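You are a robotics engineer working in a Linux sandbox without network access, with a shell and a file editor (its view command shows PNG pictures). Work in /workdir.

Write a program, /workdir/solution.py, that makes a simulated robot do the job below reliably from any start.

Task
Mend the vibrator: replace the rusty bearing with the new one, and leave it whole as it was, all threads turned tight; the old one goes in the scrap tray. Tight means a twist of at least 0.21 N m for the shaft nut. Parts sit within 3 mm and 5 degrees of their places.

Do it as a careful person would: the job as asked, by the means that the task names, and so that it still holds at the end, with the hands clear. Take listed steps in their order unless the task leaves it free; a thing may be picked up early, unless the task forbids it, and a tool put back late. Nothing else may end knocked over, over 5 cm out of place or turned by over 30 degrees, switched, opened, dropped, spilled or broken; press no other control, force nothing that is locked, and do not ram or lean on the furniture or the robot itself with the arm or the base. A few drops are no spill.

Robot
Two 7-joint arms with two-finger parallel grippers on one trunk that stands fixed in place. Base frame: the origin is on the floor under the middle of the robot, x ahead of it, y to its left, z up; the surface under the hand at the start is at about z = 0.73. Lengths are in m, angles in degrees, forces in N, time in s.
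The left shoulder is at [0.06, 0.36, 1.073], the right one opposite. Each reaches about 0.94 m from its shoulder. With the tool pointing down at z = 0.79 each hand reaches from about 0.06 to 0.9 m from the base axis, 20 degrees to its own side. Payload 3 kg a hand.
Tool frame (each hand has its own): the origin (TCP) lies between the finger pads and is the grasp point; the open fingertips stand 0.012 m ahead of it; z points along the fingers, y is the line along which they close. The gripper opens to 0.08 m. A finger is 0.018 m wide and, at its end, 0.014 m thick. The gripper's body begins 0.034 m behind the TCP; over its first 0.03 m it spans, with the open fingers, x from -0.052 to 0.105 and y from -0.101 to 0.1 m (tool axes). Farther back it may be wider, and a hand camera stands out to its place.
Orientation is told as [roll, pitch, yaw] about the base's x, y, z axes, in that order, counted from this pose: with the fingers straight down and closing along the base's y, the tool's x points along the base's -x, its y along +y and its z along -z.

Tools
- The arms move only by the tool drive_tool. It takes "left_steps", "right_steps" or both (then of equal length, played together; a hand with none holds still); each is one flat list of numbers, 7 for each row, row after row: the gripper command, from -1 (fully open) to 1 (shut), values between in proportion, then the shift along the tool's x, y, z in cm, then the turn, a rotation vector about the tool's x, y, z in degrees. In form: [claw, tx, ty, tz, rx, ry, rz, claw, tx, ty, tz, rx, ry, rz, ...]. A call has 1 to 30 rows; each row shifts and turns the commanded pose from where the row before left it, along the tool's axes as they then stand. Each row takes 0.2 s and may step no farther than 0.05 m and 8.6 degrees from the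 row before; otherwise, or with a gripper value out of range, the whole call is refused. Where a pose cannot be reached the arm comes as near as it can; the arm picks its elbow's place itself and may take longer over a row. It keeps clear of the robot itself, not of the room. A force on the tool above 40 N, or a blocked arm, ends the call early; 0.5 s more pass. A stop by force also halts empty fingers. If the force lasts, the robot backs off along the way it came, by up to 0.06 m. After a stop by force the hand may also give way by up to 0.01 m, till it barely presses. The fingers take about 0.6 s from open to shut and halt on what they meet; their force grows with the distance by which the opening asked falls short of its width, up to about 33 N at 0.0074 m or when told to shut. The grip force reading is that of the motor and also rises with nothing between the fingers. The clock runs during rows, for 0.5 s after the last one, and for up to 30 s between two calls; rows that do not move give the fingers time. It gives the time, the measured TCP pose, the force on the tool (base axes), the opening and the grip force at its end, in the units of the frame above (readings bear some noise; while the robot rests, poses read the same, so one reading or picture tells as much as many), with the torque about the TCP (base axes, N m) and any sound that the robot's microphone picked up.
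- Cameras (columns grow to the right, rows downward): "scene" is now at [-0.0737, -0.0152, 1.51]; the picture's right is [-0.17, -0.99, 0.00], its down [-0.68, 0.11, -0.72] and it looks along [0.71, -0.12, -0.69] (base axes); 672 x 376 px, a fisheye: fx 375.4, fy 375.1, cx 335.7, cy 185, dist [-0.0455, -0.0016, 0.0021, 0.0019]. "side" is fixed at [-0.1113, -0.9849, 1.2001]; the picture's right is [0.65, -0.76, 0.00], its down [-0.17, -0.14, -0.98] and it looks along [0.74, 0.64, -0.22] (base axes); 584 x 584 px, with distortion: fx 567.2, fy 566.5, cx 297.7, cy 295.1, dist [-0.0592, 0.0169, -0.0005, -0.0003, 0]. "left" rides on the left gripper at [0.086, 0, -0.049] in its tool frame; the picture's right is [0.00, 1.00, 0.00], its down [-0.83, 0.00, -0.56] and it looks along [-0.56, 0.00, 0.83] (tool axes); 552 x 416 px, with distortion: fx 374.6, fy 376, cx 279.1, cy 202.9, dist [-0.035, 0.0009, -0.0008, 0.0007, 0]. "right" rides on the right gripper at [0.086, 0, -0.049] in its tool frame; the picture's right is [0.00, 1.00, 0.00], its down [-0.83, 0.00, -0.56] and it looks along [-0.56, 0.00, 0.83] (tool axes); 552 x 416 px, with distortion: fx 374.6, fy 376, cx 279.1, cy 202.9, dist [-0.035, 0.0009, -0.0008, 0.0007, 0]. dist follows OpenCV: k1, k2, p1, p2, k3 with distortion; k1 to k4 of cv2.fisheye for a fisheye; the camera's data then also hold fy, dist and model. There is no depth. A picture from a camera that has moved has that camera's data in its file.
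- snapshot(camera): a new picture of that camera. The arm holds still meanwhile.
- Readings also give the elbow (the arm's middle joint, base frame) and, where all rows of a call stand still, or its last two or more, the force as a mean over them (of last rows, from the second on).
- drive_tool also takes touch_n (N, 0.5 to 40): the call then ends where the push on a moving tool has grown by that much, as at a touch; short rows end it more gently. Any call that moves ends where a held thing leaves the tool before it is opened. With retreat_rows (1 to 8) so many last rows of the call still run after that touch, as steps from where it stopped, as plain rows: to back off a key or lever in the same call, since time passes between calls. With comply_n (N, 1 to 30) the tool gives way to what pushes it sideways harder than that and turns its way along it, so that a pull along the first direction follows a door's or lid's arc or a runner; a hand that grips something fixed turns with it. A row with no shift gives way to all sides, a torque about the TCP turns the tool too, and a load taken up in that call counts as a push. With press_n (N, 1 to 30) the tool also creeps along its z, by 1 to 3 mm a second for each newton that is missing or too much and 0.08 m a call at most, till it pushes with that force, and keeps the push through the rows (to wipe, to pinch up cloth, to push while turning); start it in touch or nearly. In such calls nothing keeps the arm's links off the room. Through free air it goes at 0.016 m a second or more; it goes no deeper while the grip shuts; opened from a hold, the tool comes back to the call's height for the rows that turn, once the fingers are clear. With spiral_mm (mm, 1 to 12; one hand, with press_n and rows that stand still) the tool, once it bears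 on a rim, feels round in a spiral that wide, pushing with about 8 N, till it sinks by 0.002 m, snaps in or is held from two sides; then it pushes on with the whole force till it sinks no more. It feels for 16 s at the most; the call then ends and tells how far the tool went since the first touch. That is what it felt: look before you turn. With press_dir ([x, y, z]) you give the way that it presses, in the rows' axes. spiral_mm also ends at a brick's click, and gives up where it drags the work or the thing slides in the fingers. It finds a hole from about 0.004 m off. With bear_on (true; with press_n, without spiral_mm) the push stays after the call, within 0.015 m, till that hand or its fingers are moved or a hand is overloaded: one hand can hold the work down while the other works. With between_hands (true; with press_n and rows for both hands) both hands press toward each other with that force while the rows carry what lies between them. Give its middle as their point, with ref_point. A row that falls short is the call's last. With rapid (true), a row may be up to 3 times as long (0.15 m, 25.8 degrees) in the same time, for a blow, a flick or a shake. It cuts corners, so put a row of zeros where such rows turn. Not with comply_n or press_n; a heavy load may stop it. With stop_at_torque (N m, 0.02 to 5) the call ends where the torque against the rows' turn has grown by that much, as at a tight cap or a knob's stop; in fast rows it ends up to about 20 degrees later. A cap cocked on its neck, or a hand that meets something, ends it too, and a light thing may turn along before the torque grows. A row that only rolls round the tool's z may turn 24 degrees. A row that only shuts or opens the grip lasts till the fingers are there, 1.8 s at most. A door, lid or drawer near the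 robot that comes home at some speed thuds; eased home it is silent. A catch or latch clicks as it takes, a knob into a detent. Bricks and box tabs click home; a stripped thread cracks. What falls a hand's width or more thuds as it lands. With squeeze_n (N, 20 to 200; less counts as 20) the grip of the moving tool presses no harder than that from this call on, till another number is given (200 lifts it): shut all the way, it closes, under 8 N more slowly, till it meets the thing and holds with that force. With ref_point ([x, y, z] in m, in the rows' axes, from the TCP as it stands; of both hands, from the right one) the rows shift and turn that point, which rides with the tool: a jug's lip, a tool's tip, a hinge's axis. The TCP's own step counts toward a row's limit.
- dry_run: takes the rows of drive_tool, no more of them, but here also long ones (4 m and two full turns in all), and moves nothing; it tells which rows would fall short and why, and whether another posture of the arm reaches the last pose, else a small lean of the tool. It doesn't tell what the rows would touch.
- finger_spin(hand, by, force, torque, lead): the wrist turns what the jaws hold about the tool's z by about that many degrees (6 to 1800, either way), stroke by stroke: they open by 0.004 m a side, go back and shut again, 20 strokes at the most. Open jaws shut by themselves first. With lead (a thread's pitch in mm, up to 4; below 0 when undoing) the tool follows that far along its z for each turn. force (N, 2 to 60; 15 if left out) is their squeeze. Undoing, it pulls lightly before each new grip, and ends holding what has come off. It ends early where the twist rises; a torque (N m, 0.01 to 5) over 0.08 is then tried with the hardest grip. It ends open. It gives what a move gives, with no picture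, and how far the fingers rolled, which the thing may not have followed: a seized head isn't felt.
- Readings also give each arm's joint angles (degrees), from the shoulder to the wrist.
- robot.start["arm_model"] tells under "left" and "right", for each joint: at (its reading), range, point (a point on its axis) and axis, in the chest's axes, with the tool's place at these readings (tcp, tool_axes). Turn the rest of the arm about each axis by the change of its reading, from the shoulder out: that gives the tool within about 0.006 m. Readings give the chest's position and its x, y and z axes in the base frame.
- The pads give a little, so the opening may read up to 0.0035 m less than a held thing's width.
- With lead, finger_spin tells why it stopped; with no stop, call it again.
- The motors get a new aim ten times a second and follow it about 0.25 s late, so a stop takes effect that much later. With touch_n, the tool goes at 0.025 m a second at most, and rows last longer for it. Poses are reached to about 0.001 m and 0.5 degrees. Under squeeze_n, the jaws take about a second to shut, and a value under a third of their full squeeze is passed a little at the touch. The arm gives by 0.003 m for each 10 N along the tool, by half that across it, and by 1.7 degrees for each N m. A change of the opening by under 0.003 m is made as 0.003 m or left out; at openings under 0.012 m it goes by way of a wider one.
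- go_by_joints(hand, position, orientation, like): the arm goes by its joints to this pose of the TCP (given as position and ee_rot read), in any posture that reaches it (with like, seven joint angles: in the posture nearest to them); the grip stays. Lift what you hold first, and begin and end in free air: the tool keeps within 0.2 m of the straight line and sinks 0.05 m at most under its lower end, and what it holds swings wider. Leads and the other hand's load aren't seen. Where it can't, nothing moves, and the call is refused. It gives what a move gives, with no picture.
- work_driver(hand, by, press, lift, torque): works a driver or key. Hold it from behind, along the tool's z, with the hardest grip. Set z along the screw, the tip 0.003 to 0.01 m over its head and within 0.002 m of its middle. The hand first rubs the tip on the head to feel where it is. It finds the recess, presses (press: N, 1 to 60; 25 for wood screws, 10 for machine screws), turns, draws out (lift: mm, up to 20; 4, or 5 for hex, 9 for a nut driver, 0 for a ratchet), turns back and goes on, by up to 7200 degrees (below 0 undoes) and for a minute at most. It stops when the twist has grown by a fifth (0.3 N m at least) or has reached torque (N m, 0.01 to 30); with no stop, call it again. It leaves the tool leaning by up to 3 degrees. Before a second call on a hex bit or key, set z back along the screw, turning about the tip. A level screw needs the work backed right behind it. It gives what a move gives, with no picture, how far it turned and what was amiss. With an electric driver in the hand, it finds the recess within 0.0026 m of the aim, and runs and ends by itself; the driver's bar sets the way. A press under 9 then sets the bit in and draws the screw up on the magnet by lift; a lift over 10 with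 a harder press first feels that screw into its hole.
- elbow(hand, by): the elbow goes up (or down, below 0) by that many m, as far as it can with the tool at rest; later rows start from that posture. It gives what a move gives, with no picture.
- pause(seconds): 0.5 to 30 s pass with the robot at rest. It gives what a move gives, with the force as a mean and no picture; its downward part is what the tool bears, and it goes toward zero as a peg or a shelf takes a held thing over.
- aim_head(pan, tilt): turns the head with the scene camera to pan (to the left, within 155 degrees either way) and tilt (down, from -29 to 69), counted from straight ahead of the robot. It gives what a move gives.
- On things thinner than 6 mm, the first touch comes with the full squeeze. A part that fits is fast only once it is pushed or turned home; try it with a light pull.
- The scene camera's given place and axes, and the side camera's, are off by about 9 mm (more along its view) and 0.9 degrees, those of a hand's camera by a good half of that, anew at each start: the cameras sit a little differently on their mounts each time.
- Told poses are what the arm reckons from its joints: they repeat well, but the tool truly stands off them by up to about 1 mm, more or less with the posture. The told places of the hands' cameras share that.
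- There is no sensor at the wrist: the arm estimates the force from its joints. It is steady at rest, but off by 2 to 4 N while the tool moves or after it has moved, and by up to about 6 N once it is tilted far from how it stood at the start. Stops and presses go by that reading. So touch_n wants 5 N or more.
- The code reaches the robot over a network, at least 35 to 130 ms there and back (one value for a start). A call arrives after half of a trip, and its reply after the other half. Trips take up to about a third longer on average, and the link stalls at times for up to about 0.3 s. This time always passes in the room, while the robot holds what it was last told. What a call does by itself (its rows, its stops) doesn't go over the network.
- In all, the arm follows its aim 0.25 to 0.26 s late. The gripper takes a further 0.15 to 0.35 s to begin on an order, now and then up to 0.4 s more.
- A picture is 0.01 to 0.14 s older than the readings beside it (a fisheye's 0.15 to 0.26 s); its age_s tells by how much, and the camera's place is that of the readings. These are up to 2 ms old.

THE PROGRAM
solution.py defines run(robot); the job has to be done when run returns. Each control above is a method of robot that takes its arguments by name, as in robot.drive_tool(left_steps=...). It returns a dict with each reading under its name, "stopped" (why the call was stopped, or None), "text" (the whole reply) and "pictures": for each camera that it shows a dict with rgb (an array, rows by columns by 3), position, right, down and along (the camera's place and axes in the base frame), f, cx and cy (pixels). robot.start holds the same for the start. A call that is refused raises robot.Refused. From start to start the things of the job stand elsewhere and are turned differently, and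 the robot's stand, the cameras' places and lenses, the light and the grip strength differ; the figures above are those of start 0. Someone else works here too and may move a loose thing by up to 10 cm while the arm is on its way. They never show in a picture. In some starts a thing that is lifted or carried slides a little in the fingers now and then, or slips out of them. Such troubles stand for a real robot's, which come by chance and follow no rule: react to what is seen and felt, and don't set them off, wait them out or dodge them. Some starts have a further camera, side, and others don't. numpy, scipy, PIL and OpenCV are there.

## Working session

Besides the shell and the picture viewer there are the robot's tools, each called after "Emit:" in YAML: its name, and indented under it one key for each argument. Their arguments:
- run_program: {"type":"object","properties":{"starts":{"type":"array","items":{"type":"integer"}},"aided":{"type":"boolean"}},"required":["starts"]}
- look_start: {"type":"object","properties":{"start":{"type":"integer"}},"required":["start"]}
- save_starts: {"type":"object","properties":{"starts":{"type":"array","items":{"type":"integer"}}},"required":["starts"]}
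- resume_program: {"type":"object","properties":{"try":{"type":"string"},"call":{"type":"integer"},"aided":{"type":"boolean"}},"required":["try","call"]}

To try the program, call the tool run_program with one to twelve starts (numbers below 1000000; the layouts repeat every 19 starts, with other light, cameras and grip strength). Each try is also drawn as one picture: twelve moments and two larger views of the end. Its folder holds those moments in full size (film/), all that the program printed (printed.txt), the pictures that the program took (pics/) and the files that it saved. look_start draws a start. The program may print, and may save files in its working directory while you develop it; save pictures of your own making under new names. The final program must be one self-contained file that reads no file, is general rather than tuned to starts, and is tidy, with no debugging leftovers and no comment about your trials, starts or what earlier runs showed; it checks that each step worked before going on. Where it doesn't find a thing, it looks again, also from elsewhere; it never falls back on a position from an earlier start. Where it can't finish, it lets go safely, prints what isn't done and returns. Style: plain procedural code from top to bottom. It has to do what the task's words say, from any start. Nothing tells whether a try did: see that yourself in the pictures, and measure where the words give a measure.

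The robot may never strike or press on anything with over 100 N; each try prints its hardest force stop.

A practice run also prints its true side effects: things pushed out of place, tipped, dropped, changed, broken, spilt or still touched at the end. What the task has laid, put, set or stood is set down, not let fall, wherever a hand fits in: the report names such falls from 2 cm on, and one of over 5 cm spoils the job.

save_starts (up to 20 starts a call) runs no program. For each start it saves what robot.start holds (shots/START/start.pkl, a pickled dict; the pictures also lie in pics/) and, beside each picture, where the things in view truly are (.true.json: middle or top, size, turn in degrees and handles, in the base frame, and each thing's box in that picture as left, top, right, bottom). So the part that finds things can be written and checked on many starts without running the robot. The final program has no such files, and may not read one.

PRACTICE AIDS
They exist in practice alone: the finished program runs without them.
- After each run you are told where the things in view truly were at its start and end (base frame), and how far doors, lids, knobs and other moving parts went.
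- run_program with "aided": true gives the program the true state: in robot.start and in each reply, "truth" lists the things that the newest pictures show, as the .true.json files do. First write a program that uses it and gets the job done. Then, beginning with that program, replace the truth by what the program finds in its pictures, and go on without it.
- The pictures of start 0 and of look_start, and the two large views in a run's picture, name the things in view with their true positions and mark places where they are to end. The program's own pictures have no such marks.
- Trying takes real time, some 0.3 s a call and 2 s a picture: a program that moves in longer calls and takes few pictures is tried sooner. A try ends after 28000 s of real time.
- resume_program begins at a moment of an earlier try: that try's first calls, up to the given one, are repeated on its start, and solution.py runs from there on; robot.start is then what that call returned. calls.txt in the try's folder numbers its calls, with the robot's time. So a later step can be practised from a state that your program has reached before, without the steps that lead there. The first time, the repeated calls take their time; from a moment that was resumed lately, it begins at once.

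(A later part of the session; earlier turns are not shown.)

```bash
cd /workdir; ls; ls dev runs; cat dev/lib0.py; cat dev/cam.py; cat dev/ba.py
```

```text
dev
pics
runs
shots
solution.py
start0
dev:
ba.py
cam.py
e1.py
e2.py
e3.py
e4.py
e5.py
e6.py
e7.py
kin.py
lib0.py
mont.py
ortho.py
x0r.npy

runs:
002_start0
003_start0
004_start0
005_start0
006_start0
007_start0
008_start0
009_start0
010_start0
import numpy as np, cv2, pickle, re
from scipy.spatial.transform import Rotation as Rot
np.set_printoptions(precision=4, suppress=True, linewidth=160)
R0 = np.diag([-1.0, 1.0, -1.0])
S = {}
def rot(yaw=0, pitch=0, roll=0):
    return Rot.from_euler('xyz', [roll, pitch, yaw], degrees=True).as_matrix() @ R0
def pose(h):
    r = S['r']; e = r[h + '_ee_rot']
    return np.array(r[h + '_position']), rot(e[2], e[1], e[0])
def note(r, tag='', h=None):
    S['r'] = {**S.get('r', {}), **r}
    r = S['r']
    for hh in ([h] if h else []):
        print(f"[{r['time_s']:.1f}] {tag} {hh} p={r[hh+'_position']} e={r[hh+'_ee_rot']} F={r[hh+'_wrist_force']} M={r[hh+'_moment']} o={r[hh+'_opening']} g={r[hh+'_gripper_force']} stop={r['stopped']}")
    return r
def extra(r):
    keys = ('time_s', 'left_', 'right_', 'chest', 'head pan')
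    for l in r['text'].split('\n'):
        if not l.startswith(keys) and 'joints allow' not in l and l != r['stopped']: print('    >', l)
def claw(w): return float(np.clip(1 - 2 * w / 0.08, -1, 1))
def rows_to(p0, Ra, p1, Rb, c, step=0.04, turn=8.0):
    rv = Rot.from_matrix(Ra.T @ Rb).as_rotvec()
    n = max(1, int(np.ceil(max(np.linalg.norm(p1 - p0) / step, np.degrees(np.linalg.norm(rv)) / turn))))
    out = []; R = Ra
    for i in range(n):
        out.append([c, *(R.T @ (p1 - p0) / n * 100), *np.degrees(rv / n)])
        R = R @ Rot.from_rotvec(rv / n).as_matrix()
    return out
def cmd(h):
    return S.get(h + 'cmd') or pose(h)
def sync(h): S[h + 'cmd'] = pose(h)
def drive(h, rows, tag='', **kw):
    for i in range(0, len(rows), 30):
        p, R = cmd(h)
        r = S['robot'].drive_tool(**{h + '_steps': [float(x) for row in rows[i:i + 30] for x in row]}, **kw)
        m = re.search(r'stopped in row (\d+)', r['stopped'] or '')
        online = m and 'lies on the row' in r['stopped']
        for k, row in enumerate(rows[i:i + 30]):
            if online and k + 1 == int(m.group(1)):
                d = R @ np.array(row[1:4]) / 100; n = np.linalg.norm(d)
                if n > 0: p = p + d / n * ((np.array(r[h + '_position']) - p) @ d / n)
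                break
            p = p + R @ np.array(row[1:4]) / 100; R = R @ Rot.from_rotvec(np.radians(row[4:7])).as_matrix()
        S[h + 'cmd'] = (p, R)
        note(r, tag, h); extra(r)
        if (r['stopped'] and not online) or 'press_n' in kw or 'comply_n' in kw or 'out of reach' in r['text']: sync(h)
        if r['stopped']: break
    return r
def spin(h, **kw):
    r = S['robot'].finger_spin(hand=h, **kw); note(r, 'spin', h); extra(r); sync(h); S[h + 'c'] = claw(r[h + '_opening']) if r[h + '_gripper_force'] < 3 else 1
    return r
def go(h, p, R=None, w=None, step=0.04, settle=1, tag='go', **kw):
    p0, Ra = cmd(h)
    if w is not None: S[h + 'c'] = claw(w)
    c = S.get(h + 'c', -1)
    rows = rows_to(p0, Ra, np.array(p, float), Ra if R is None else R, c, step) + [[c, 0, 0, 0, 0, 0, 0]] * settle
    return drive(h, rows, tag, **kw)
def grip(h, w, n=4, **kw):
    S[h + 'c'] = claw(w)
    return drive(h, [[claw(w), 0, 0, 0, 0, 0, 0]] * n, 'grip', **kw)
def snap(c, name):
    r = S['robot'].snapshot(camera=c); note(r)
    pickle.dump({k: v for k, v in r.items()}, open(f'{name}.pkl', 'wb'))
    print('snap', name, c)
    for t in r.get('truth', []) or []:
        if 'centre' in t and t['name'] not in ('leaflet','scrap tray'): print('      T', t['name'], t['centre'], t['yaw'], t['tilt'])
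    return r['pictures'][c]
def truth(name):
    for t in S['r']['truth']:
        if t['name'] == name: return t
def begin(robot):
    S['robot'] = robot; note(robot.start)
    for h in ('left', 'right'):
        S[h + 'c'] = 1 if robot.start[h + '_gripper_force'] > 5 else claw(robot.start[h + '_opening'])
def aim(h, target, dist, yaw=0, pitch=0):
    """tool pose that puts target on the camera axis at dist"""
    R = rot(yaw, pitch)
    return np.array(target) - R @ (np.array([0.086, 0, -0.049]) + dist * np.array([-0.5592, 0, 0.829])), R
def yaw_by(h, deg):
    n = int(np.ceil(abs(deg) / 20))
    return drive(h, [[S[h + 'c'], 0, 0, 0, 0, 0, -deg / n]] * n, 'yaw')
def views(h, c, name, z=0.86, lst=((0, 0, 0.18), (0, -35, 0.2), (90, -35, 0.2), (0, 25, 0.16))):
    for i, (yaw, pitch, d) in enumerate(lst):
        p, R = aim(h, [c[0], c[1], z], d, yaw, pitch)
        go(h, p, R)
        snap(h, f'{name}{i}')
def park(h, xy, z, w, name):
    go(h, [*xy, 0.96])
    go(h, [*xy, z + 0.015])
    go(h, [*xy, z - 0.01], step=0.003, touch_n=6)
    grip(h, w)
    go(h, [*xy, 0.82])
    snap(h, name)
    go(h, [*xy, 0.96])

def fine(h, p, R, tol=0.0003, n=3):
    p = np.array(p, float); go(h, p, R)
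    for i in range(n):
        q, Q = pose(h); e = p - q; a = Rot.from_matrix(Q.T @ R).as_rotvec()
        if np.linalg.norm(e) < tol and np.degrees(np.linalg.norm(a)) < 0.3: break
        drive(h, [[S[h + 'c'], *(Q.T @ e * 100), *np.degrees(a)], [S[h + 'c'], 0, 0, 0, 0, 0, 0]], 'fine')
        S[h + 'cmd'] = (p, R)
def down(h, z, n=6, step=0.003):
    p, R = cmd(h)
    return go(h, [p[0], p[1], z], step=step, touch_n=n, tag='down')
def up(h, z, step=0.04):
    p, R = cmd(h)
    return go(h, [p[0], p[1], z], step=step, tag='up')
def fine(h, p, R, tol=0.0005, n=2):
    p = np.array(p, float); go(h, p, R)
    for i in range(n):
        q, Q = pose(h); e = p - q
        if np.linalg.norm(e[:2]) < tol: break
        drive(h, [[S[h + 'c'], *(Q.T @ e * 70), 0, 0, 0], [S[h + 'c'], 0, 0, 0, 0, 0, 0]], 'fine')
        S[h + 'cmd'] = (p, R)
def tr(name):
    for t in S['r'].get('truth', []):
        if t['name'] == name: print('      TT', name, t['centre'], t['yaw'], t['tilt'])
import numpy as np, cv2, pickle, glob, json
from scipy.spatial.transform import Rotation as Rot
np.set_printoptions(precision=4, suppress=True, linewidth=170)
def load(f, c=None):
    d=pickle.load(open(f,'rb')); p=d['pictures'][c] if c else list(d['pictures'].values())[0]
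    p=dict(p); p['reply']=d; return p
def frame(p, x=None):
    R=np.array([p['right'],p['down'],p['along']]).T
    u,_,v=np.linalg.svd(R); R=u@v; t=np.array(p['position'],float)
    if x is not None: t=t+R@x[:3]; R=R@Rot.from_rotvec(x[3:6]).as_matrix()
    return t,R
def K(p): return np.array([[p['f'],0,p['cx']],[0,p['fy'],p['cy']],[0,0,1]])
def proj(p,P,x=None):
    t,R=frame(p,x); q=(np.atleast_2d(P)-t)@R
    a=q[:,0]/q[:,2]; b=q[:,1]/q[:,2]; r2=a*a+b*b; k1,k2,p1,p2,k3=p['dist']
    d=1+k1*r2+k2*r2**2+k3*r2**3
    return np.stack([p['f']*(a*d+2*p1*a*b+p2*(r2+2*a*a))+p['cx'],p['fy']*(b*d+p1*(r2+2*b*b)+2*p2*a*b)+p['cy']],1)
def rays(p,uv,x=None):
    t,R=frame(p,x); n=cv2.undistortPoints(np.array(uv,float).reshape(-1,1,2),K(p),np.array(p['dist'],float)).reshape(-1,2)
    return t,np.c_[n,np.ones(len(n))]@R.T
def onplane(p,uv,z,x=None):
    t,d=rays(p,uv,x); return t+d*((z-t[2])/d[:,2])[:,None]
from cam import *
from scipy.optimize import least_squares
fs=['../runs/002_start0/'+n+'.pkl' for n in 'a0 a1 v0 v1 v2 v3 v4 v5'.split()]+['../runs/003_start0/'+n+'.pkl' for n in 'n0 n1 n2 n7 w0 w3'.split()]+['../runs/004_start0/'+n+'.pkl' for n in 'g0 g2 g5 p0 p1 p2 s0 s1 s2 s3'.split()]
P=[load(f) for f in fs]
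# rectify on the table, match by SIFT
res=0.0007; X0,Y0=0.3,-0.55; N=1100
gx,gy=np.meshgrid(X0+np.arange(N)*res,Y0+np.arange(N)*res); G=np.c_[gx.ravel(),gy.ravel(),np.full(N*N,0.73)]
sift=cv2.SIFT_create(3000,contrastThreshold=0.01); F=[]
for p in P:
    t,R=frame(p); q=(G-t)@R; uv=proj(p,G).astype(np.float32); ok=(q[:,2]>0.02)&(np.hypot(q[:,0],q[:,1])<q[:,2]*1.1)&(uv[:,0]>3)&(uv[:,0]<548)&(uv[:,1]>3)&(uv[:,1]<300)&(np.linalg.norm(q,axis=1)<0.45)
    g=cv2.remap(cv2.cvtColor(p['rgb'],cv2.COLOR_RGB2GRAY),uv[:,0].reshape(N,N),uv[:,1].reshape(N,N),cv2.INTER_CUBIC)
    k,d=sift.detectAndCompute(g,cv2.erode(ok.reshape(N,N).astype(np.uint8),np.ones((15,15))))
    xy=np.array([kk.pt for kk in k]).reshape(-1,2)*res+[X0,Y0]; F.append((xy,d,proj(p,np.c_[xy,np.full(len(xy),0.73)]) if len(xy) else None))
M=[]
for i in range(len(P)):
  for j in range(i):
    if F[i][1] is None or F[j][1] is None or len(F[j][0])<2: continue
    m=[a for a,b in cv2.BFMatcher().knnMatch(F[i][1],F[j][1],2) if a.distance<0.7*b.distance]
    a=np.array([x.queryIdx for x in m],int); b=np.array([x.trainIdx for x in m],int)
    if len(a)<12: continue
    k=np.linalg.norm(F[i][0][a]-F[j][0][b],axis=1)<0.02; a=a[k]; b=b[k]
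    if len(a)<12: continue
    H,inl=cv2.findHomography(F[i][0][a]*1000,F[j][0][b]*1000,cv2.RANSAC,0.8); 
    if H is None or inl.sum()<12: continue
    k=np.where(inl.ravel())[0][:60]; M.append((i,j,F[i][2][a[k]],F[j][2][b[k]]))
print(len(M),sum(len(m[2]) for m in M))
def f(x,per=False):
    r=[]
    for i,j,a,b in M:
        xi=x[:6]+(x[7+6*i:13+6*i] if per else 0); xj=x[:6]+(x[7+6*j:13+6*j] if per else 0)
        r.append((onplane(P[i],a,x[6],xi)-onplane(P[j],b,x[6],xj))[:,:2].ravel()*1000)
    if per: r.append((x[7:].reshape(-1,6)/np.array([5e-4]*3+[1e-3]*3)).ravel())
    return np.concatenate(r)
s=least_squares(f,np.r_[np.zeros(6),0.73],loss='soft_l1',f_scale=0.5,x_scale=1e-3); print(s.x[:3]*1000,np.degrees(s.x[3:6]),s.x[6],np.median(abs(s.fun)),np.std(s.fun))
np.save('x0r.npy',s.x)
s2=least_squares(f,np.r_[s.x,np.zeros(6*len(P))],args=(True,),loss='soft_l1',f_scale=0.5,x_scale=1e-3,max_nfev=8); print(s2.x[:3]*1000,np.degrees(s2.x[3:6]),s2.x[6],np.median(abs(s2.fun)))
for i,n in enumerate(fs): print(n[-14:],s2.x[7+6*i:10+6*i]*1000,np.degrees(s2.x[10+6*i:13+6*i]),sum(len(m[2]) for m in M if i in m[:2]))
```

```bash
cd /workdir; cat dev/kin.py dev/ortho.py dev/mont.py; for f in dev/e[1-7].py; do echo "#### $f"; cat $f; done
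```

```text
import numpy as np,pickle
from scipy.spatial.transform import Rotation as Rot
from scipy.optimize import least_squares
st=pickle.load(open('/workdir/shots/0/start.pkl','rb')); AM=st['arm_model']; CH=np.array([0,0,1.073])
R0=np.diag([-1.,1,-1])
def rot(yaw=0,pitch=0): return Rot.from_euler('xyz',[0,pitch,yaw],degrees=True).as_matrix()@R0
def fk(h,q):
    m=AM[h]; R=np.eye(3); t=np.zeros(3); pts=[]
    for i in range(7):
        p=np.array(m['point'][i]); pts.append(R@p+t+CH); Ri=Rot.from_rotvec(np.array(m['axis'][i])*np.radians(q[i]-m['at'][i])).as_matrix()
        t=t+R@(p-Ri@p); R=R@Ri
    return R@np.array(m['tcp'])+t+CH,R@np.array(m['tool_axes']).T,pts
def ik(h,p,R,q0):
    m=AM[h]; lo,hi=np.array(m['range']).T; lo=lo+3; hi=hi-3; lo[3]=28
    def f(q):
        a,b,_=fk(h,q); return np.r_[(a-p)*1000,Rot.from_matrix(R.T@b).as_rotvec()*300,(q-q0)*0.002,q[2]*0.02]
    s=least_squares(f,np.clip(q0,lo+.1,hi-.1),bounds=(lo,hi)); return s.x,np.linalg.norm(s.fun[:6])
if __name__=='__main__':
  for h,ms in (('right',[(0.78,-0.1),(0.73,0),(0.68,-0.2)]),('left',[(0.73,0),(0.68,0.1),(0.78,0.1)])):
    for m in ms:
      for yaw in ([90,110,125,135,160,180,200,215,225,235,250] if h=='right' else [-90,-125,-135,-180,-215,-225,-235,-250]):
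        out=''
        for z in (0.84,0.93):
            q0=np.array(AM[h]['at']); q0[6]+=(-yaw if h=='right' else yaw)
            q,e=ik(h,np.array([*m,z]),rot(yaw,40),q0); out+=f' {np.round(q).astype(int)} {e:.1f} |'
        print(h,m,yaw,out)
from cam import *
from PIL import Image
x=np.load('x0r.npy')
def ortho(p,O,U,V,w,h,res=0.0001,x=x,grid=0.005):
    a,b=np.meshgrid(np.arange(w[0],w[1],res),np.arange(h[1],h[0],-res))
    G=np.array(O)+a.reshape(-1,1)*np.array(U)+b.reshape(-1,1)*np.array(V); uv=proj(p,G,x).astype(np.float32)
    im=cv2.remap(p['rgb'],uv[:,0].reshape(a.shape),uv[:,1].reshape(a.shape),cv2.INTER_CUBIC).copy()
    ov=im.copy()
    for g in np.arange(np.ceil(w[0]/grid),w[1]/grid)*grid:
        c=int(round((g-w[0])/res)); cv2.line(ov,(c,0),(c,9999),(0,255,0),1); cv2.putText(im,f'{g*1000:.0f}',(c+1,12),0,0.35,(255,255,0),1)
    for g in np.arange(np.ceil(h[0]/grid),h[1]/grid)*grid:
        c=int(round((h[1]-g)/res)); cv2.line(ov,(0,c),(9999,c),(0,255,0),1); cv2.putText(im,f'{g*1000:.0f}',(0,c-1),0,0.35,(255,255,0),1)
    return cv2.addWeighted(im,0.8,ov,0.2,0)
if __name__=='__main__':
    R='../runs/004_start0/'
    a=ortho(load(R+'s1.pkl'),[0.73,-0.15,0],[0,1,0],[0,0,1],(-0.06,0.06),(0.795,0.9))
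    b=ortho(load(R+'s2.pkl'),[0.73,-0.15,0],[1,0,0],[0,0,1],(-0.035,0.035),(0.795,0.9))
    Image.fromarray(np.hstack([a,b])).save('/tmp/a.png')
    a=ortho(load(R+'s3.pkl'),[0.73,-0.15,0.824],[0,1,0],[1,0,0],(-0.06,0.06),(-0.05,0.05))
    p=load(R+'p1.pkl')
    b=ortho(p,[0.513,-0.251,0.742],[1,0,0],[0,1,0],(-0.05,0.03),(-0.05,0.05))
    Image.fromarray(np.hstack([a,b])).save('/tmp/b.png')
import sys,pickle,numpy as np,cv2
from PIL import Image
out=sys.argv[1]; cols=int(sys.argv[2]); sc=float(sys.argv[3]); ims=[]
for f in sys.argv[4:]:
    if f.endswith('.pkl'):
        d=pickle.load(open(f,'rb')); im=list(d['pictures'].values())[0]['rgb'] if 'pictures' in d else d['rgb']
    else: im=np.array(Image.open(f).convert('RGB'))
    im=cv2.resize(im,None,fx=sc,fy=sc,interpolation=cv2.INTER_CUBIC).copy()
    cv2.putText(im,'/'.join(f.split('/')[-3:]).replace('runs/','').replace('pics/',''),(4,14),0,0.45,(0,255,0),1); ims.append(im)
h=max(i.shape[0] for i in ims); w=max(i.shape[1] for i in ims)
W=np.zeros((h*((len(ims)+cols-1)//cols),w*cols,3),np.uint8)
for i,im in enumerate(ims): W[h*(i//cols):h*(i//cols)+im.shape[0],w*(i%cols):w*(i%cols)+im.shape[1]]=im
Image.fromarray(W).save(out)
#### dev/e1.py
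def run(robot):
    begin(robot)
    print(robot.start['truth'])
    c = np.array(truth('weight cover')['centre'])
    h = 'right'
    go(h, [c[0], c[1], 0.99], rot(0))
    snap(h, 'a0')
    go(h, [c[0], c[1], 0.95], rot(0), w=0.0)
    snap(h, 'a1')
    go(h, [c[0], c[1], 0.92], rot(0), step=0.003, touch_n=6, tag='touchknob')
    go(h, [c[0], c[1], 0.96], rot(0))
    go(h, [c[0], c[1], 0.96], rot(0), w=0.05, settle=3)
    go(h, [c[0], c[1], 0.90], rot(0), step=0.003, touch_n=6, tag='touchtop')
    p, _ = pose(h)
    go(h, p + [0, 0, 0.003])
    grip(h, 0)
    snap(h, 'a2')
    for i in range(8):
        p, _ = pose(h)
        r = drive(h, [[1, 0, 0, -0.2, 0, 0, 0], [1, 0, 0, 0, 0, 0, 0], [1, 0, 0, 0, 0, 0, 0]], 'pull')
    z = p[2]
    go(h, [c[0], c[1], 1.05], rot(0))
    snap(h, 'a3')
    go(h, [0.5, -0.45, 1.05], rot(0))
    go(h, [0.5, -0.45, 0.86], rot(0))
    go(h, [0.5, -0.45, 0.82], rot(0), step=0.003, touch_n=6, tag='setdown')
    grip(h, 0.08)
    go(h, [0.5, -0.45, 1.0], rot(0))
    for i, (yaw, pitch, d) in enumerate([(0, 0, 0.22), (60, 0, 0.22), (0, -35, 0.2), (45, -35, 0.2), (-45, -35, 0.2), (90, -35, 0.2)]):
        p, R = aim(h, [c[0], c[1], 0.86], d, yaw, 0)
        if pitch:
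            R = rot(yaw, pitch)
            p, R = aim(h, [c[0], c[1], 0.85], d + 0.02, yaw, pitch)
        print('view', p)
        go(h, p, R)
        snap(h, f'v{i}')
    snap('side', 'side')
#### dev/e2.py
def views(h, c, name, z=0.86, lst=((0, 0, 0.18), (0, -35, 0.2), (90, -35, 0.2), (0, 25, 0.16))):
    for i, (yaw, pitch, d) in enumerate(lst):
        p, R = aim(h, [c[0], c[1], z], d, yaw, pitch)
        go(h, p, R)
        snap(h, f'{name}{i}')
def run(robot):
    begin(robot)
    c = np.array([0.73, -0.15]); h = 'right'
    go(h, [*c, 0.95], rot(0), w=0.05)
    go(h, [*c, 0.8875], rot(0), step=0.01)
    grip(h, 0)
    snap(h, 'n0')
    drive(h, [[1, 0, 0, 0, 0, 0, -3]] * 10, 'undo', stop_at_torque=0.5)
    drive(h, [[1, 0, 0, 0, 0, 0, 0]] * 3, 'still')
    snap(h, 'n1')
    for k in range(4):
        r = spin(h, by=-720, lead=-1.5, force=30)
        snap(h, f'n{2+k}')
        if r[h + '_gripper_force'] > 3: break
    p, R = pose(h)
    go(h, p + [0, 0, 0.04], step=0.005)
    snap(h, 'n7')
    go(h, [0.6, -0.3, 0.95], rot(0))
    go(h, [0.6, -0.3, 0.76], rot(0))
    go(h, [0.6, -0.3, 0.73], rot(0), step=0.003, touch_n=6)
    grip(h, 0.06)
    go(h, [0.6, -0.3, 0.85], rot(0))
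    snap(h, 'n8')
    go(h, [0.6, -0.3, 0.97], rot(0))
    views(h, c, 'w', 0.875)
#### dev/e3.py
def run(robot):
    begin(robot)
    c = np.array([0.73, -0.15]); h = 'right'
    yaw_by(h, -210)
    go(h, [*c, 0.96], rot(0))
    park(h, [0.6, -0.3], 0.746, 0.06, 'p0')
    # upper weight, across hub and arc
    go(h, [c[0] - 0.012, c[1], 0.96], rot(90), w=0.075)
    go(h, [c[0] - 0.012, c[1], 0.8745], rot(90), step=0.01)
    snap(h, 'g0')
    grip(h, 0)
    snap(h, 'g1')
    go(h, [c[0] - 0.012, c[1], 0.92], step=0.004)
    snap(h, 'g2')
    park(h, [0.5, -0.25], 0.744, 0.075, 'p1')
    go(h, [c[0] - 0.012, c[1], 0.96], rot(90), w=0.075)
    go(h, [c[0] - 0.012, c[1], 0.8625], rot(90), step=0.003, touch_n=6)
    snap(h, 'g3')
    grip(h, 0)
    go(h, [c[0] - 0.012, c[1], 0.92], step=0.004)
    snap(h, 'g4')
    park(h, [0.4, -0.25], 0.744, 0.075, 'p2')
    go(h, [*c, 0.96], rot(0), w=0.06)
    go(h, [*c, 0.90], rot(0))
    go(h, [*c, 0.84], rot(0), step=0.003, touch_n=6, tag='palm')
    snap(h, 'g5')
    go(h, [*c, 0.96], rot(0))
    views(h, c, 's', 0.855)
    go(h, [0.55, -0.15, 1.0], rot(0))
    go('left', [0.55, 0.25, 1.12], rot(0))
    p, R = aim('left', [0.55, -0.15, 1.04], 0.28, -90, -56)
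    print(robot.dry_run(left_steps=[float(x) for row in rows_to(*cmd('left'), p, R, -1) for x in row])['text'])
    go('left', p, R)
    snap('left', 'h0')
    go(h, [0.55, -0.15, 1.0], rot(45))
    snap('left', 'h1')
    go(h, [0.55, -0.15, 1.0], rot(90))
    snap('left', 'h2')
#### dev/e4.py
def run(robot):
    begin(robot)
    c = np.array([0.73, -0.15]); h = 'right'; T = rot(125, 42)
    go(h, [*c, 0.96], rot(0), w=0.055)
    go(h, [*c, 0.96], rot(125))
    fine(h, [*c, 0.93], T); snap(h, 't0')
    fine(h, [*c, 0.89], T); snap(h, 't1')
    down(h, 0.84); snap(h, 't2')
    p, _ = pose(h); up(h, max(p[2] + 0.001, 0.853))
    grip(h, 0); snap(h, 't3')
    up(h, 0.915, 0.004); snap(h, 't4')
    go(h, [0.5, -0.12, 0.92]); up(h, 0.76); down(h, 0.735); snap(h, 't5'); grip(h, 0.055); up(h, 0.80); snap(h, 't6'); up(h, 0.92)
    go(h, [*c, 0.93], w=0.06); fine(h, [*c, 0.89], T)
    down(h, 0.82); snap(h, 'u0')
    p, _ = pose(h); up(h, max(p[2] + 0.001, 0.841))
    grip(h, 0); snap(h, 'u1')
    up(h, 0.86, 0.002); up(h, 0.925, 0.004); snap(h, 'u2')
    go(h, [0.6, -0.02, 0.925]); up(h, 0.77); down(h, 0.735); grip(h, 0.06); up(h, 0.80); snap(h, 'u3'); up(h, 0.93)
    fine(h, [*c, 0.93], T); snap(h, 'u4')
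    # new bearing
    b = [0.436, -0.072]
    go(h, [*b, 0.93], rot(125)); go(h, [*b, 0.85], rot(-19), w=0.07); snap(h, 'b0')
    fine(h, [*b, 0.78], rot(-19)); snap(h, 'b1'); down(h, 0.7455); grip(h, 0); snap(h, 'b2'); up(h, 0.80)
    go(h, [0.45, 0.05, 0.80], rot(90)); down(h, 0.735); grip(h, 0.06); up(h, 0.85)
    go(h, [0.45, 0.05, 0.85], T); snap(h, 'b3'); fine(h, [0.45, 0.05, 0.79], T); snap(h, 'b4'); down(h, 0.755); grip(h, 0); snap(h, 'b5')
    up(h, 0.93); fine(h, [*c, 0.93], T); snap(h, 'b6'); fine(h, [*c, 0.92], T)
    down(h, 0.83); snap(h, 'b7')
#### dev/e5.py
def run(robot):
    begin(robot)
    c = np.array([0.73, -0.15]); h = 'right'; T = rot(125, 42)
    grip(h, 0.06); up(h, 0.93); snap(h, 'a0')
    go(h, [0.499, -0.121, 0.93], T, w=0.055); fine(h, [0.499, -0.121, 0.78], T); snap(h, 'a1'); down(h, 0.747); grip(h, 0); up(h, 0.92)
    fine(h, [*c, 0.915], T); snap(h, 'a2'); down(h, 0.84); snap(h, 'a3'); grip(h, 0.05); up(h, 0.93); snap(h, 'a4')
    for k, (w, err) in enumerate((([0.399, -0.25], [0.0012, 0.0]), ([0.501, -0.251], [0.0, 0.0015]))):
        go(h, [*w, 0.93], rot(90), w=0.075); fine(h, [*w, 0.78], rot(90)); snap(h, f'w{k}0'); down(h, 0.7435); grip(h, 0); snap(h, f'w{k}1'); up(h, 0.92)
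        fine(h, [c[0] - 0.012 + err[0], c[1] + err[1], 0.91], rot(90)); snap(h, f'w{k}2'); down(h, 0.85); snap(h, f'w{k}3')
        down(h, 0.85, 12); snap(h, f'w{k}4')
        grip(h, 0.075); up(h, 0.93); snap(h, f'w{k}5')
    n = [0.6, -0.301]
    go(h, [*n, 0.93], rot(90), w=0.055); fine(h, [*n, 0.78], rot(90)); snap(h, 'n0'); down(h, 0.7445); grip(h, 0); snap(h, 'n1'); up(h, 0.92)
    go(h, [*c, 0.92], rot(180))
    fine(h, [*c, 0.915], rot(180)); snap(h, 'n2'); down(h, 0.88); snap(h, 'n3')
#### dev/e6.py
def run(robot):
    begin(robot)
    c = np.array([0.73, -0.15]); h = 'right'
    S[h + 'c'] = claw(0.04); yaw_by(h, 108)
    fine(h, [*c, 0.8935], rot(180))
    for k in range(8):
        r = spin(h, by=360, lead=1.25, force=20, torque=0.35)
        snap(h, f's{k}')
        if r['stopped']: break
    grip(h, 0.04, 3)
    p, R = cmd(h)
    grip(h, 0, 3)
    for k in range(12):
        drive(h, [[1, 0, 0, 0, 0, 0, 0.4 if k < 6 else 1.5]] + [[1, 0, 0, 0, 0, 0, 0]] * 2, 'tight')
        if k % 3 == 0: snap(h, f't{k}')
    grip(h, 0.04)
    snap(h, 'u')
#### dev/e7.py
def brief(tag):
    r = S['robot'].snapshot(camera='right'); note(r)
    print('      TT', tag, [(t['name'][:5], t['centre'][2], t['yaw']) for t in r['truth'] if t['name'] in ('shaft nut', 'half-moon weight')])
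def run(robot):
    begin(robot)
    c = np.array([0.73, -0.15]); h = 'right'
    S[h + 'c'] = claw(0.045); yaw_by(h, 144)
    fine(h, [*c, 0.8895], rot(144))
    grip(h, 0, 3)
    drive(h, [[1, 0, 0, 0, 0, 0, 8]] * 10 + [[1, 0, 0, 0, 0, 0, 0]] * 2, 'pre'); brief('pre')
    for k in range(36):
        drive(h, [[1, 0, 0, 0, 0, 0, 3 if k < 28 else 6]] + [[1, 0, 0, 0, 0, 0, 0]] * 2, 'tight')
        if k % 3 == 2: brief(k)
    grip(h, 0.04); brief('end')
```

```bash
cd /workdir; ls shots/0 shots/0/pics; ls runs/00[2-6]_start0/*.pkl | tr '\n' ' '; python dev/mont.py /tmp/m.png 3 0.9 $(for i in 0 1 2 3 4 5 6 7 8; do ls shots/$i/pics/*scene.png; done)
```

```text
shots/0:
pics
start.pkl

shots/0/pics:
000_left.json
000_left.png
000_left.true.json
000_right.json
000_right.png
000_right.true.json
000_scene.json
000_scene.png
000_scene.true.json
000_side.json
000_side.png
000_side.true.json
runs/002_start0/a0.pkl runs/002_start0/a1.pkl runs/002_start0/a2.pkl runs/002_start0/a3.pkl runs/002_start0/side.pkl runs/002_start0/v0.pkl runs/002_start0/v1.pkl runs/002_start0/v2.pkl runs/002_start0/v3.pkl runs/002_start0/v4.pkl runs/002_start0/v5.pkl runs/003_start0/n0.pkl runs/003_start0/n1.pkl runs/003_start0/n2.pkl runs/003_start0/n3.pkl runs/003_start0/n4.pkl runs/003_start0/n7.pkl runs/003_start0/n8.pkl runs/003_start0/w0.pkl runs/003_start0/w1.pkl runs/003_start0/w2.pkl runs/003_start0/w3.pkl runs/004_start0/g0.pkl runs/004_start0/g1.pkl runs/004_start0/g2.pkl runs/004_start0/g3.pkl runs/004_start0/g4.pkl runs/004_start0/g5.pkl runs/004_start0/h0.pkl runs/004_start0/h1.pkl runs/004_start0/h2.pkl runs/004_start0/p0.pkl runs/004_start0/p1.pkl runs/004_start0/p2.pkl runs/004_start0/s0.pkl runs/004_start0/s1.pkl runs/004_start0/s2.pkl runs/004_start0/s3.pkl runs/005_start0/b0.pkl runs/005_start0/b1.pkl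 runs/005_start0/b2.pkl runs/005_start0/b3.pkl runs/005_start0/b4.pkl runs/005_start0/b5.pkl runs/005_start0/b6.pkl runs/005_start0/b7.pkl runs/005_start0/t0.pkl runs/005_start0/t1.pkl runs/005_start0/t2.pkl runs/005_start0/t3.pkl runs/005_start0/t4.pkl runs/005_start0/t5.pkl runs/005_start0/t6.pkl runs/005_start0/u0.pkl runs/005_start0/u1.pkl runs/005_start0/u2.pkl runs/005_start0/u3.pkl runs/005_start0/u4.pkl runs/006_start0/a0.pkl runs/006_start0/a1.pkl runs/006_start0/a2.pkl runs/006_start0/a3.pkl runs/006_start0/a4.pkl runs/006_start0/n0.pkl runs/006_start0/n1.pkl runs/006_start0/n2.pkl runs/006_start0/n3.pkl runs/006_start0/w00.pkl runs/006_start0/w01.pkl runs/006_start0/w02.pkl runs/006_start0/w03.pkl runs/006_start0/w04.pkl runs/006_start0/w05.pkl runs/006_start0/w10.pkl runs/006_start0/w11.pkl runs/006_start0/w12.pkl runs/006_start0/w13.pkl runs/006_start0/w14.pkl runs/006_start0/w15.pkl 
```

View /tmp/m.png

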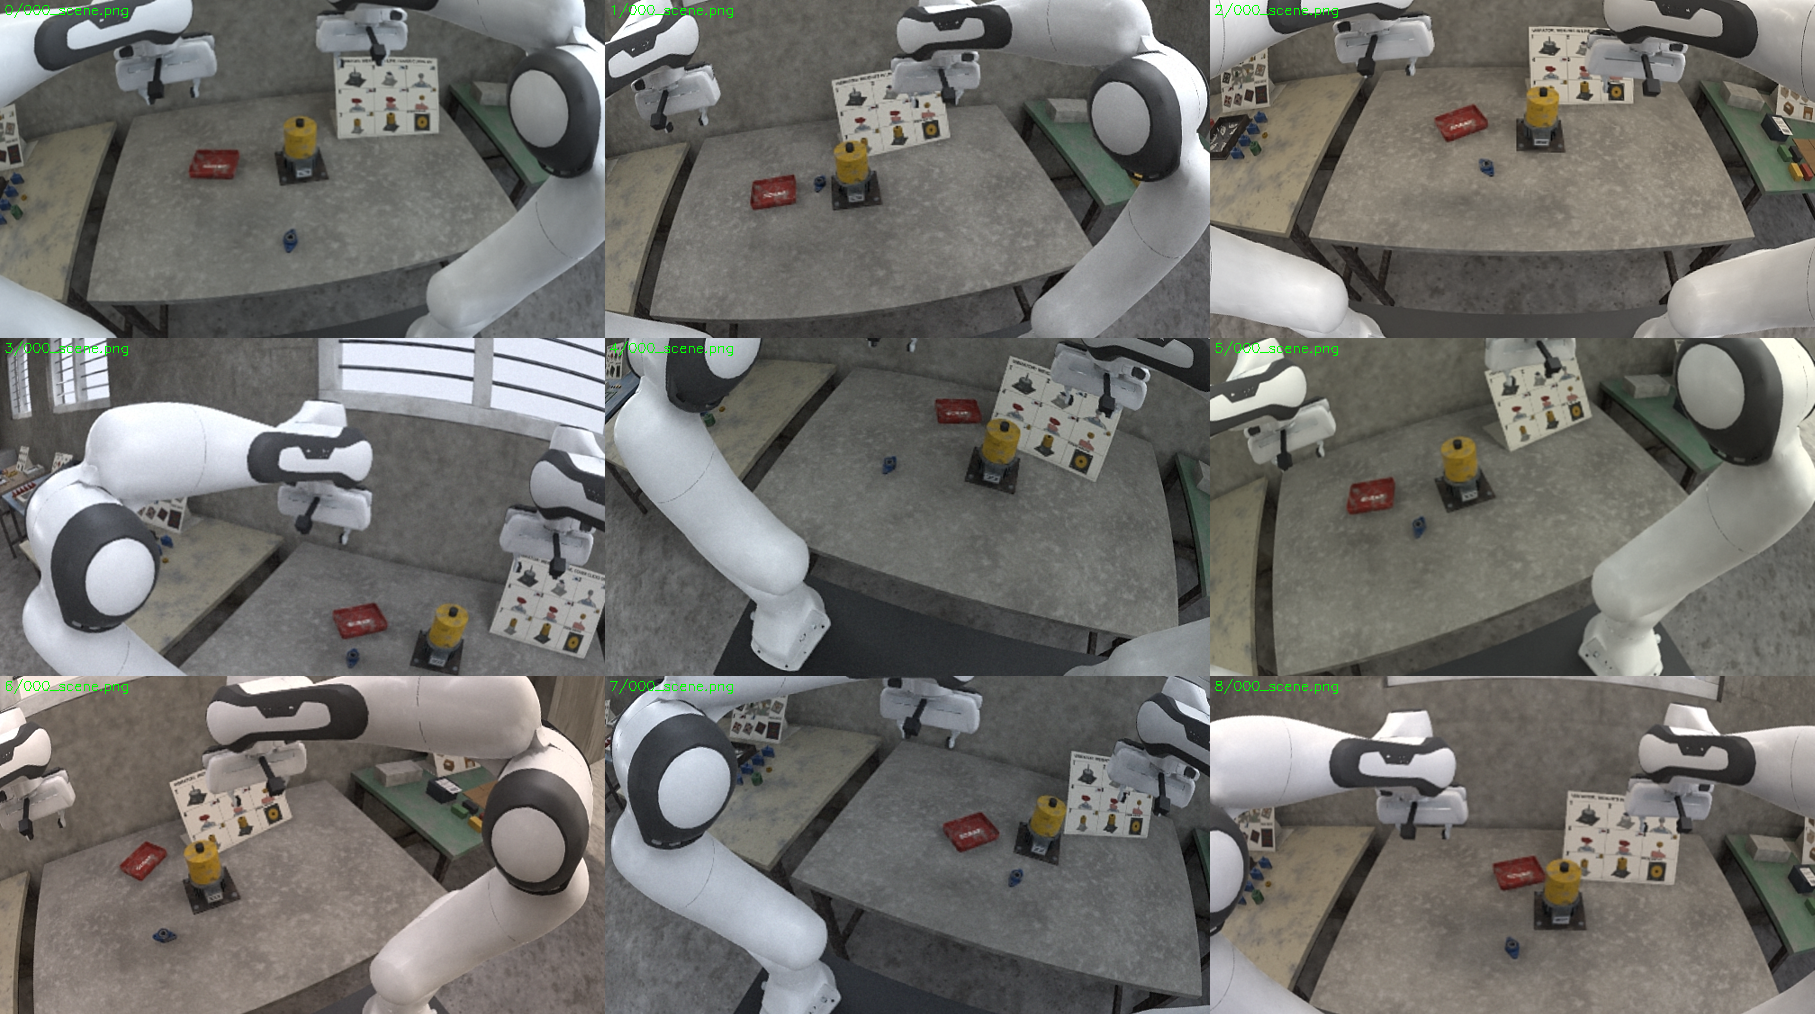

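```bash
cd /workdir; R=runs; python dev/mont.py /tmp/m.png 4 0.9 $R/002_start0/{a0,a2,v0,v2}.pkl $R/003_start0/{n0,n7,n8,w0}.pkl $R/004_start0/{g0,g2,p1,s0}.pkl $R/005_start0/{t0,t2,t4,t6}.pkl;  python dev/mont.py /tmp/m2.png 4 0.9 $R/005_start0/{u0,u2,u3,u4,b0,b1,b2,b3,b4,b5,b6,b7}.pkl $R/006_start0/{a1,a2,n2,n3}.pkl; cat shots/0/pics/000_scene.true.json | head -120
```

```text
{"time_s": 0.0, "things": [{"name": "new bearing", "centre": [0.436, -0.072, 0.74], "size": [0.08, 0.042, 0.02], "yaw": -19.0, "tilt": 0, "foot_top_z": [0.73, 0.75], "box": [314, 254, 331, 281]}, {"name": "weight cover", "centre": [0.73, -0.15, 0.867], "size": [0.102, 0.102, 0.113], "yaw": -90.0, "tilt": 0, "foot_top_z": [0.81, 0.923], "box": [316, 130, 352, 177]}, {"name": "scrap tray", "top": [0.778, 0.143, 0.734], "size": [0.148, 0.108], "yaw": -102.0}]}
```

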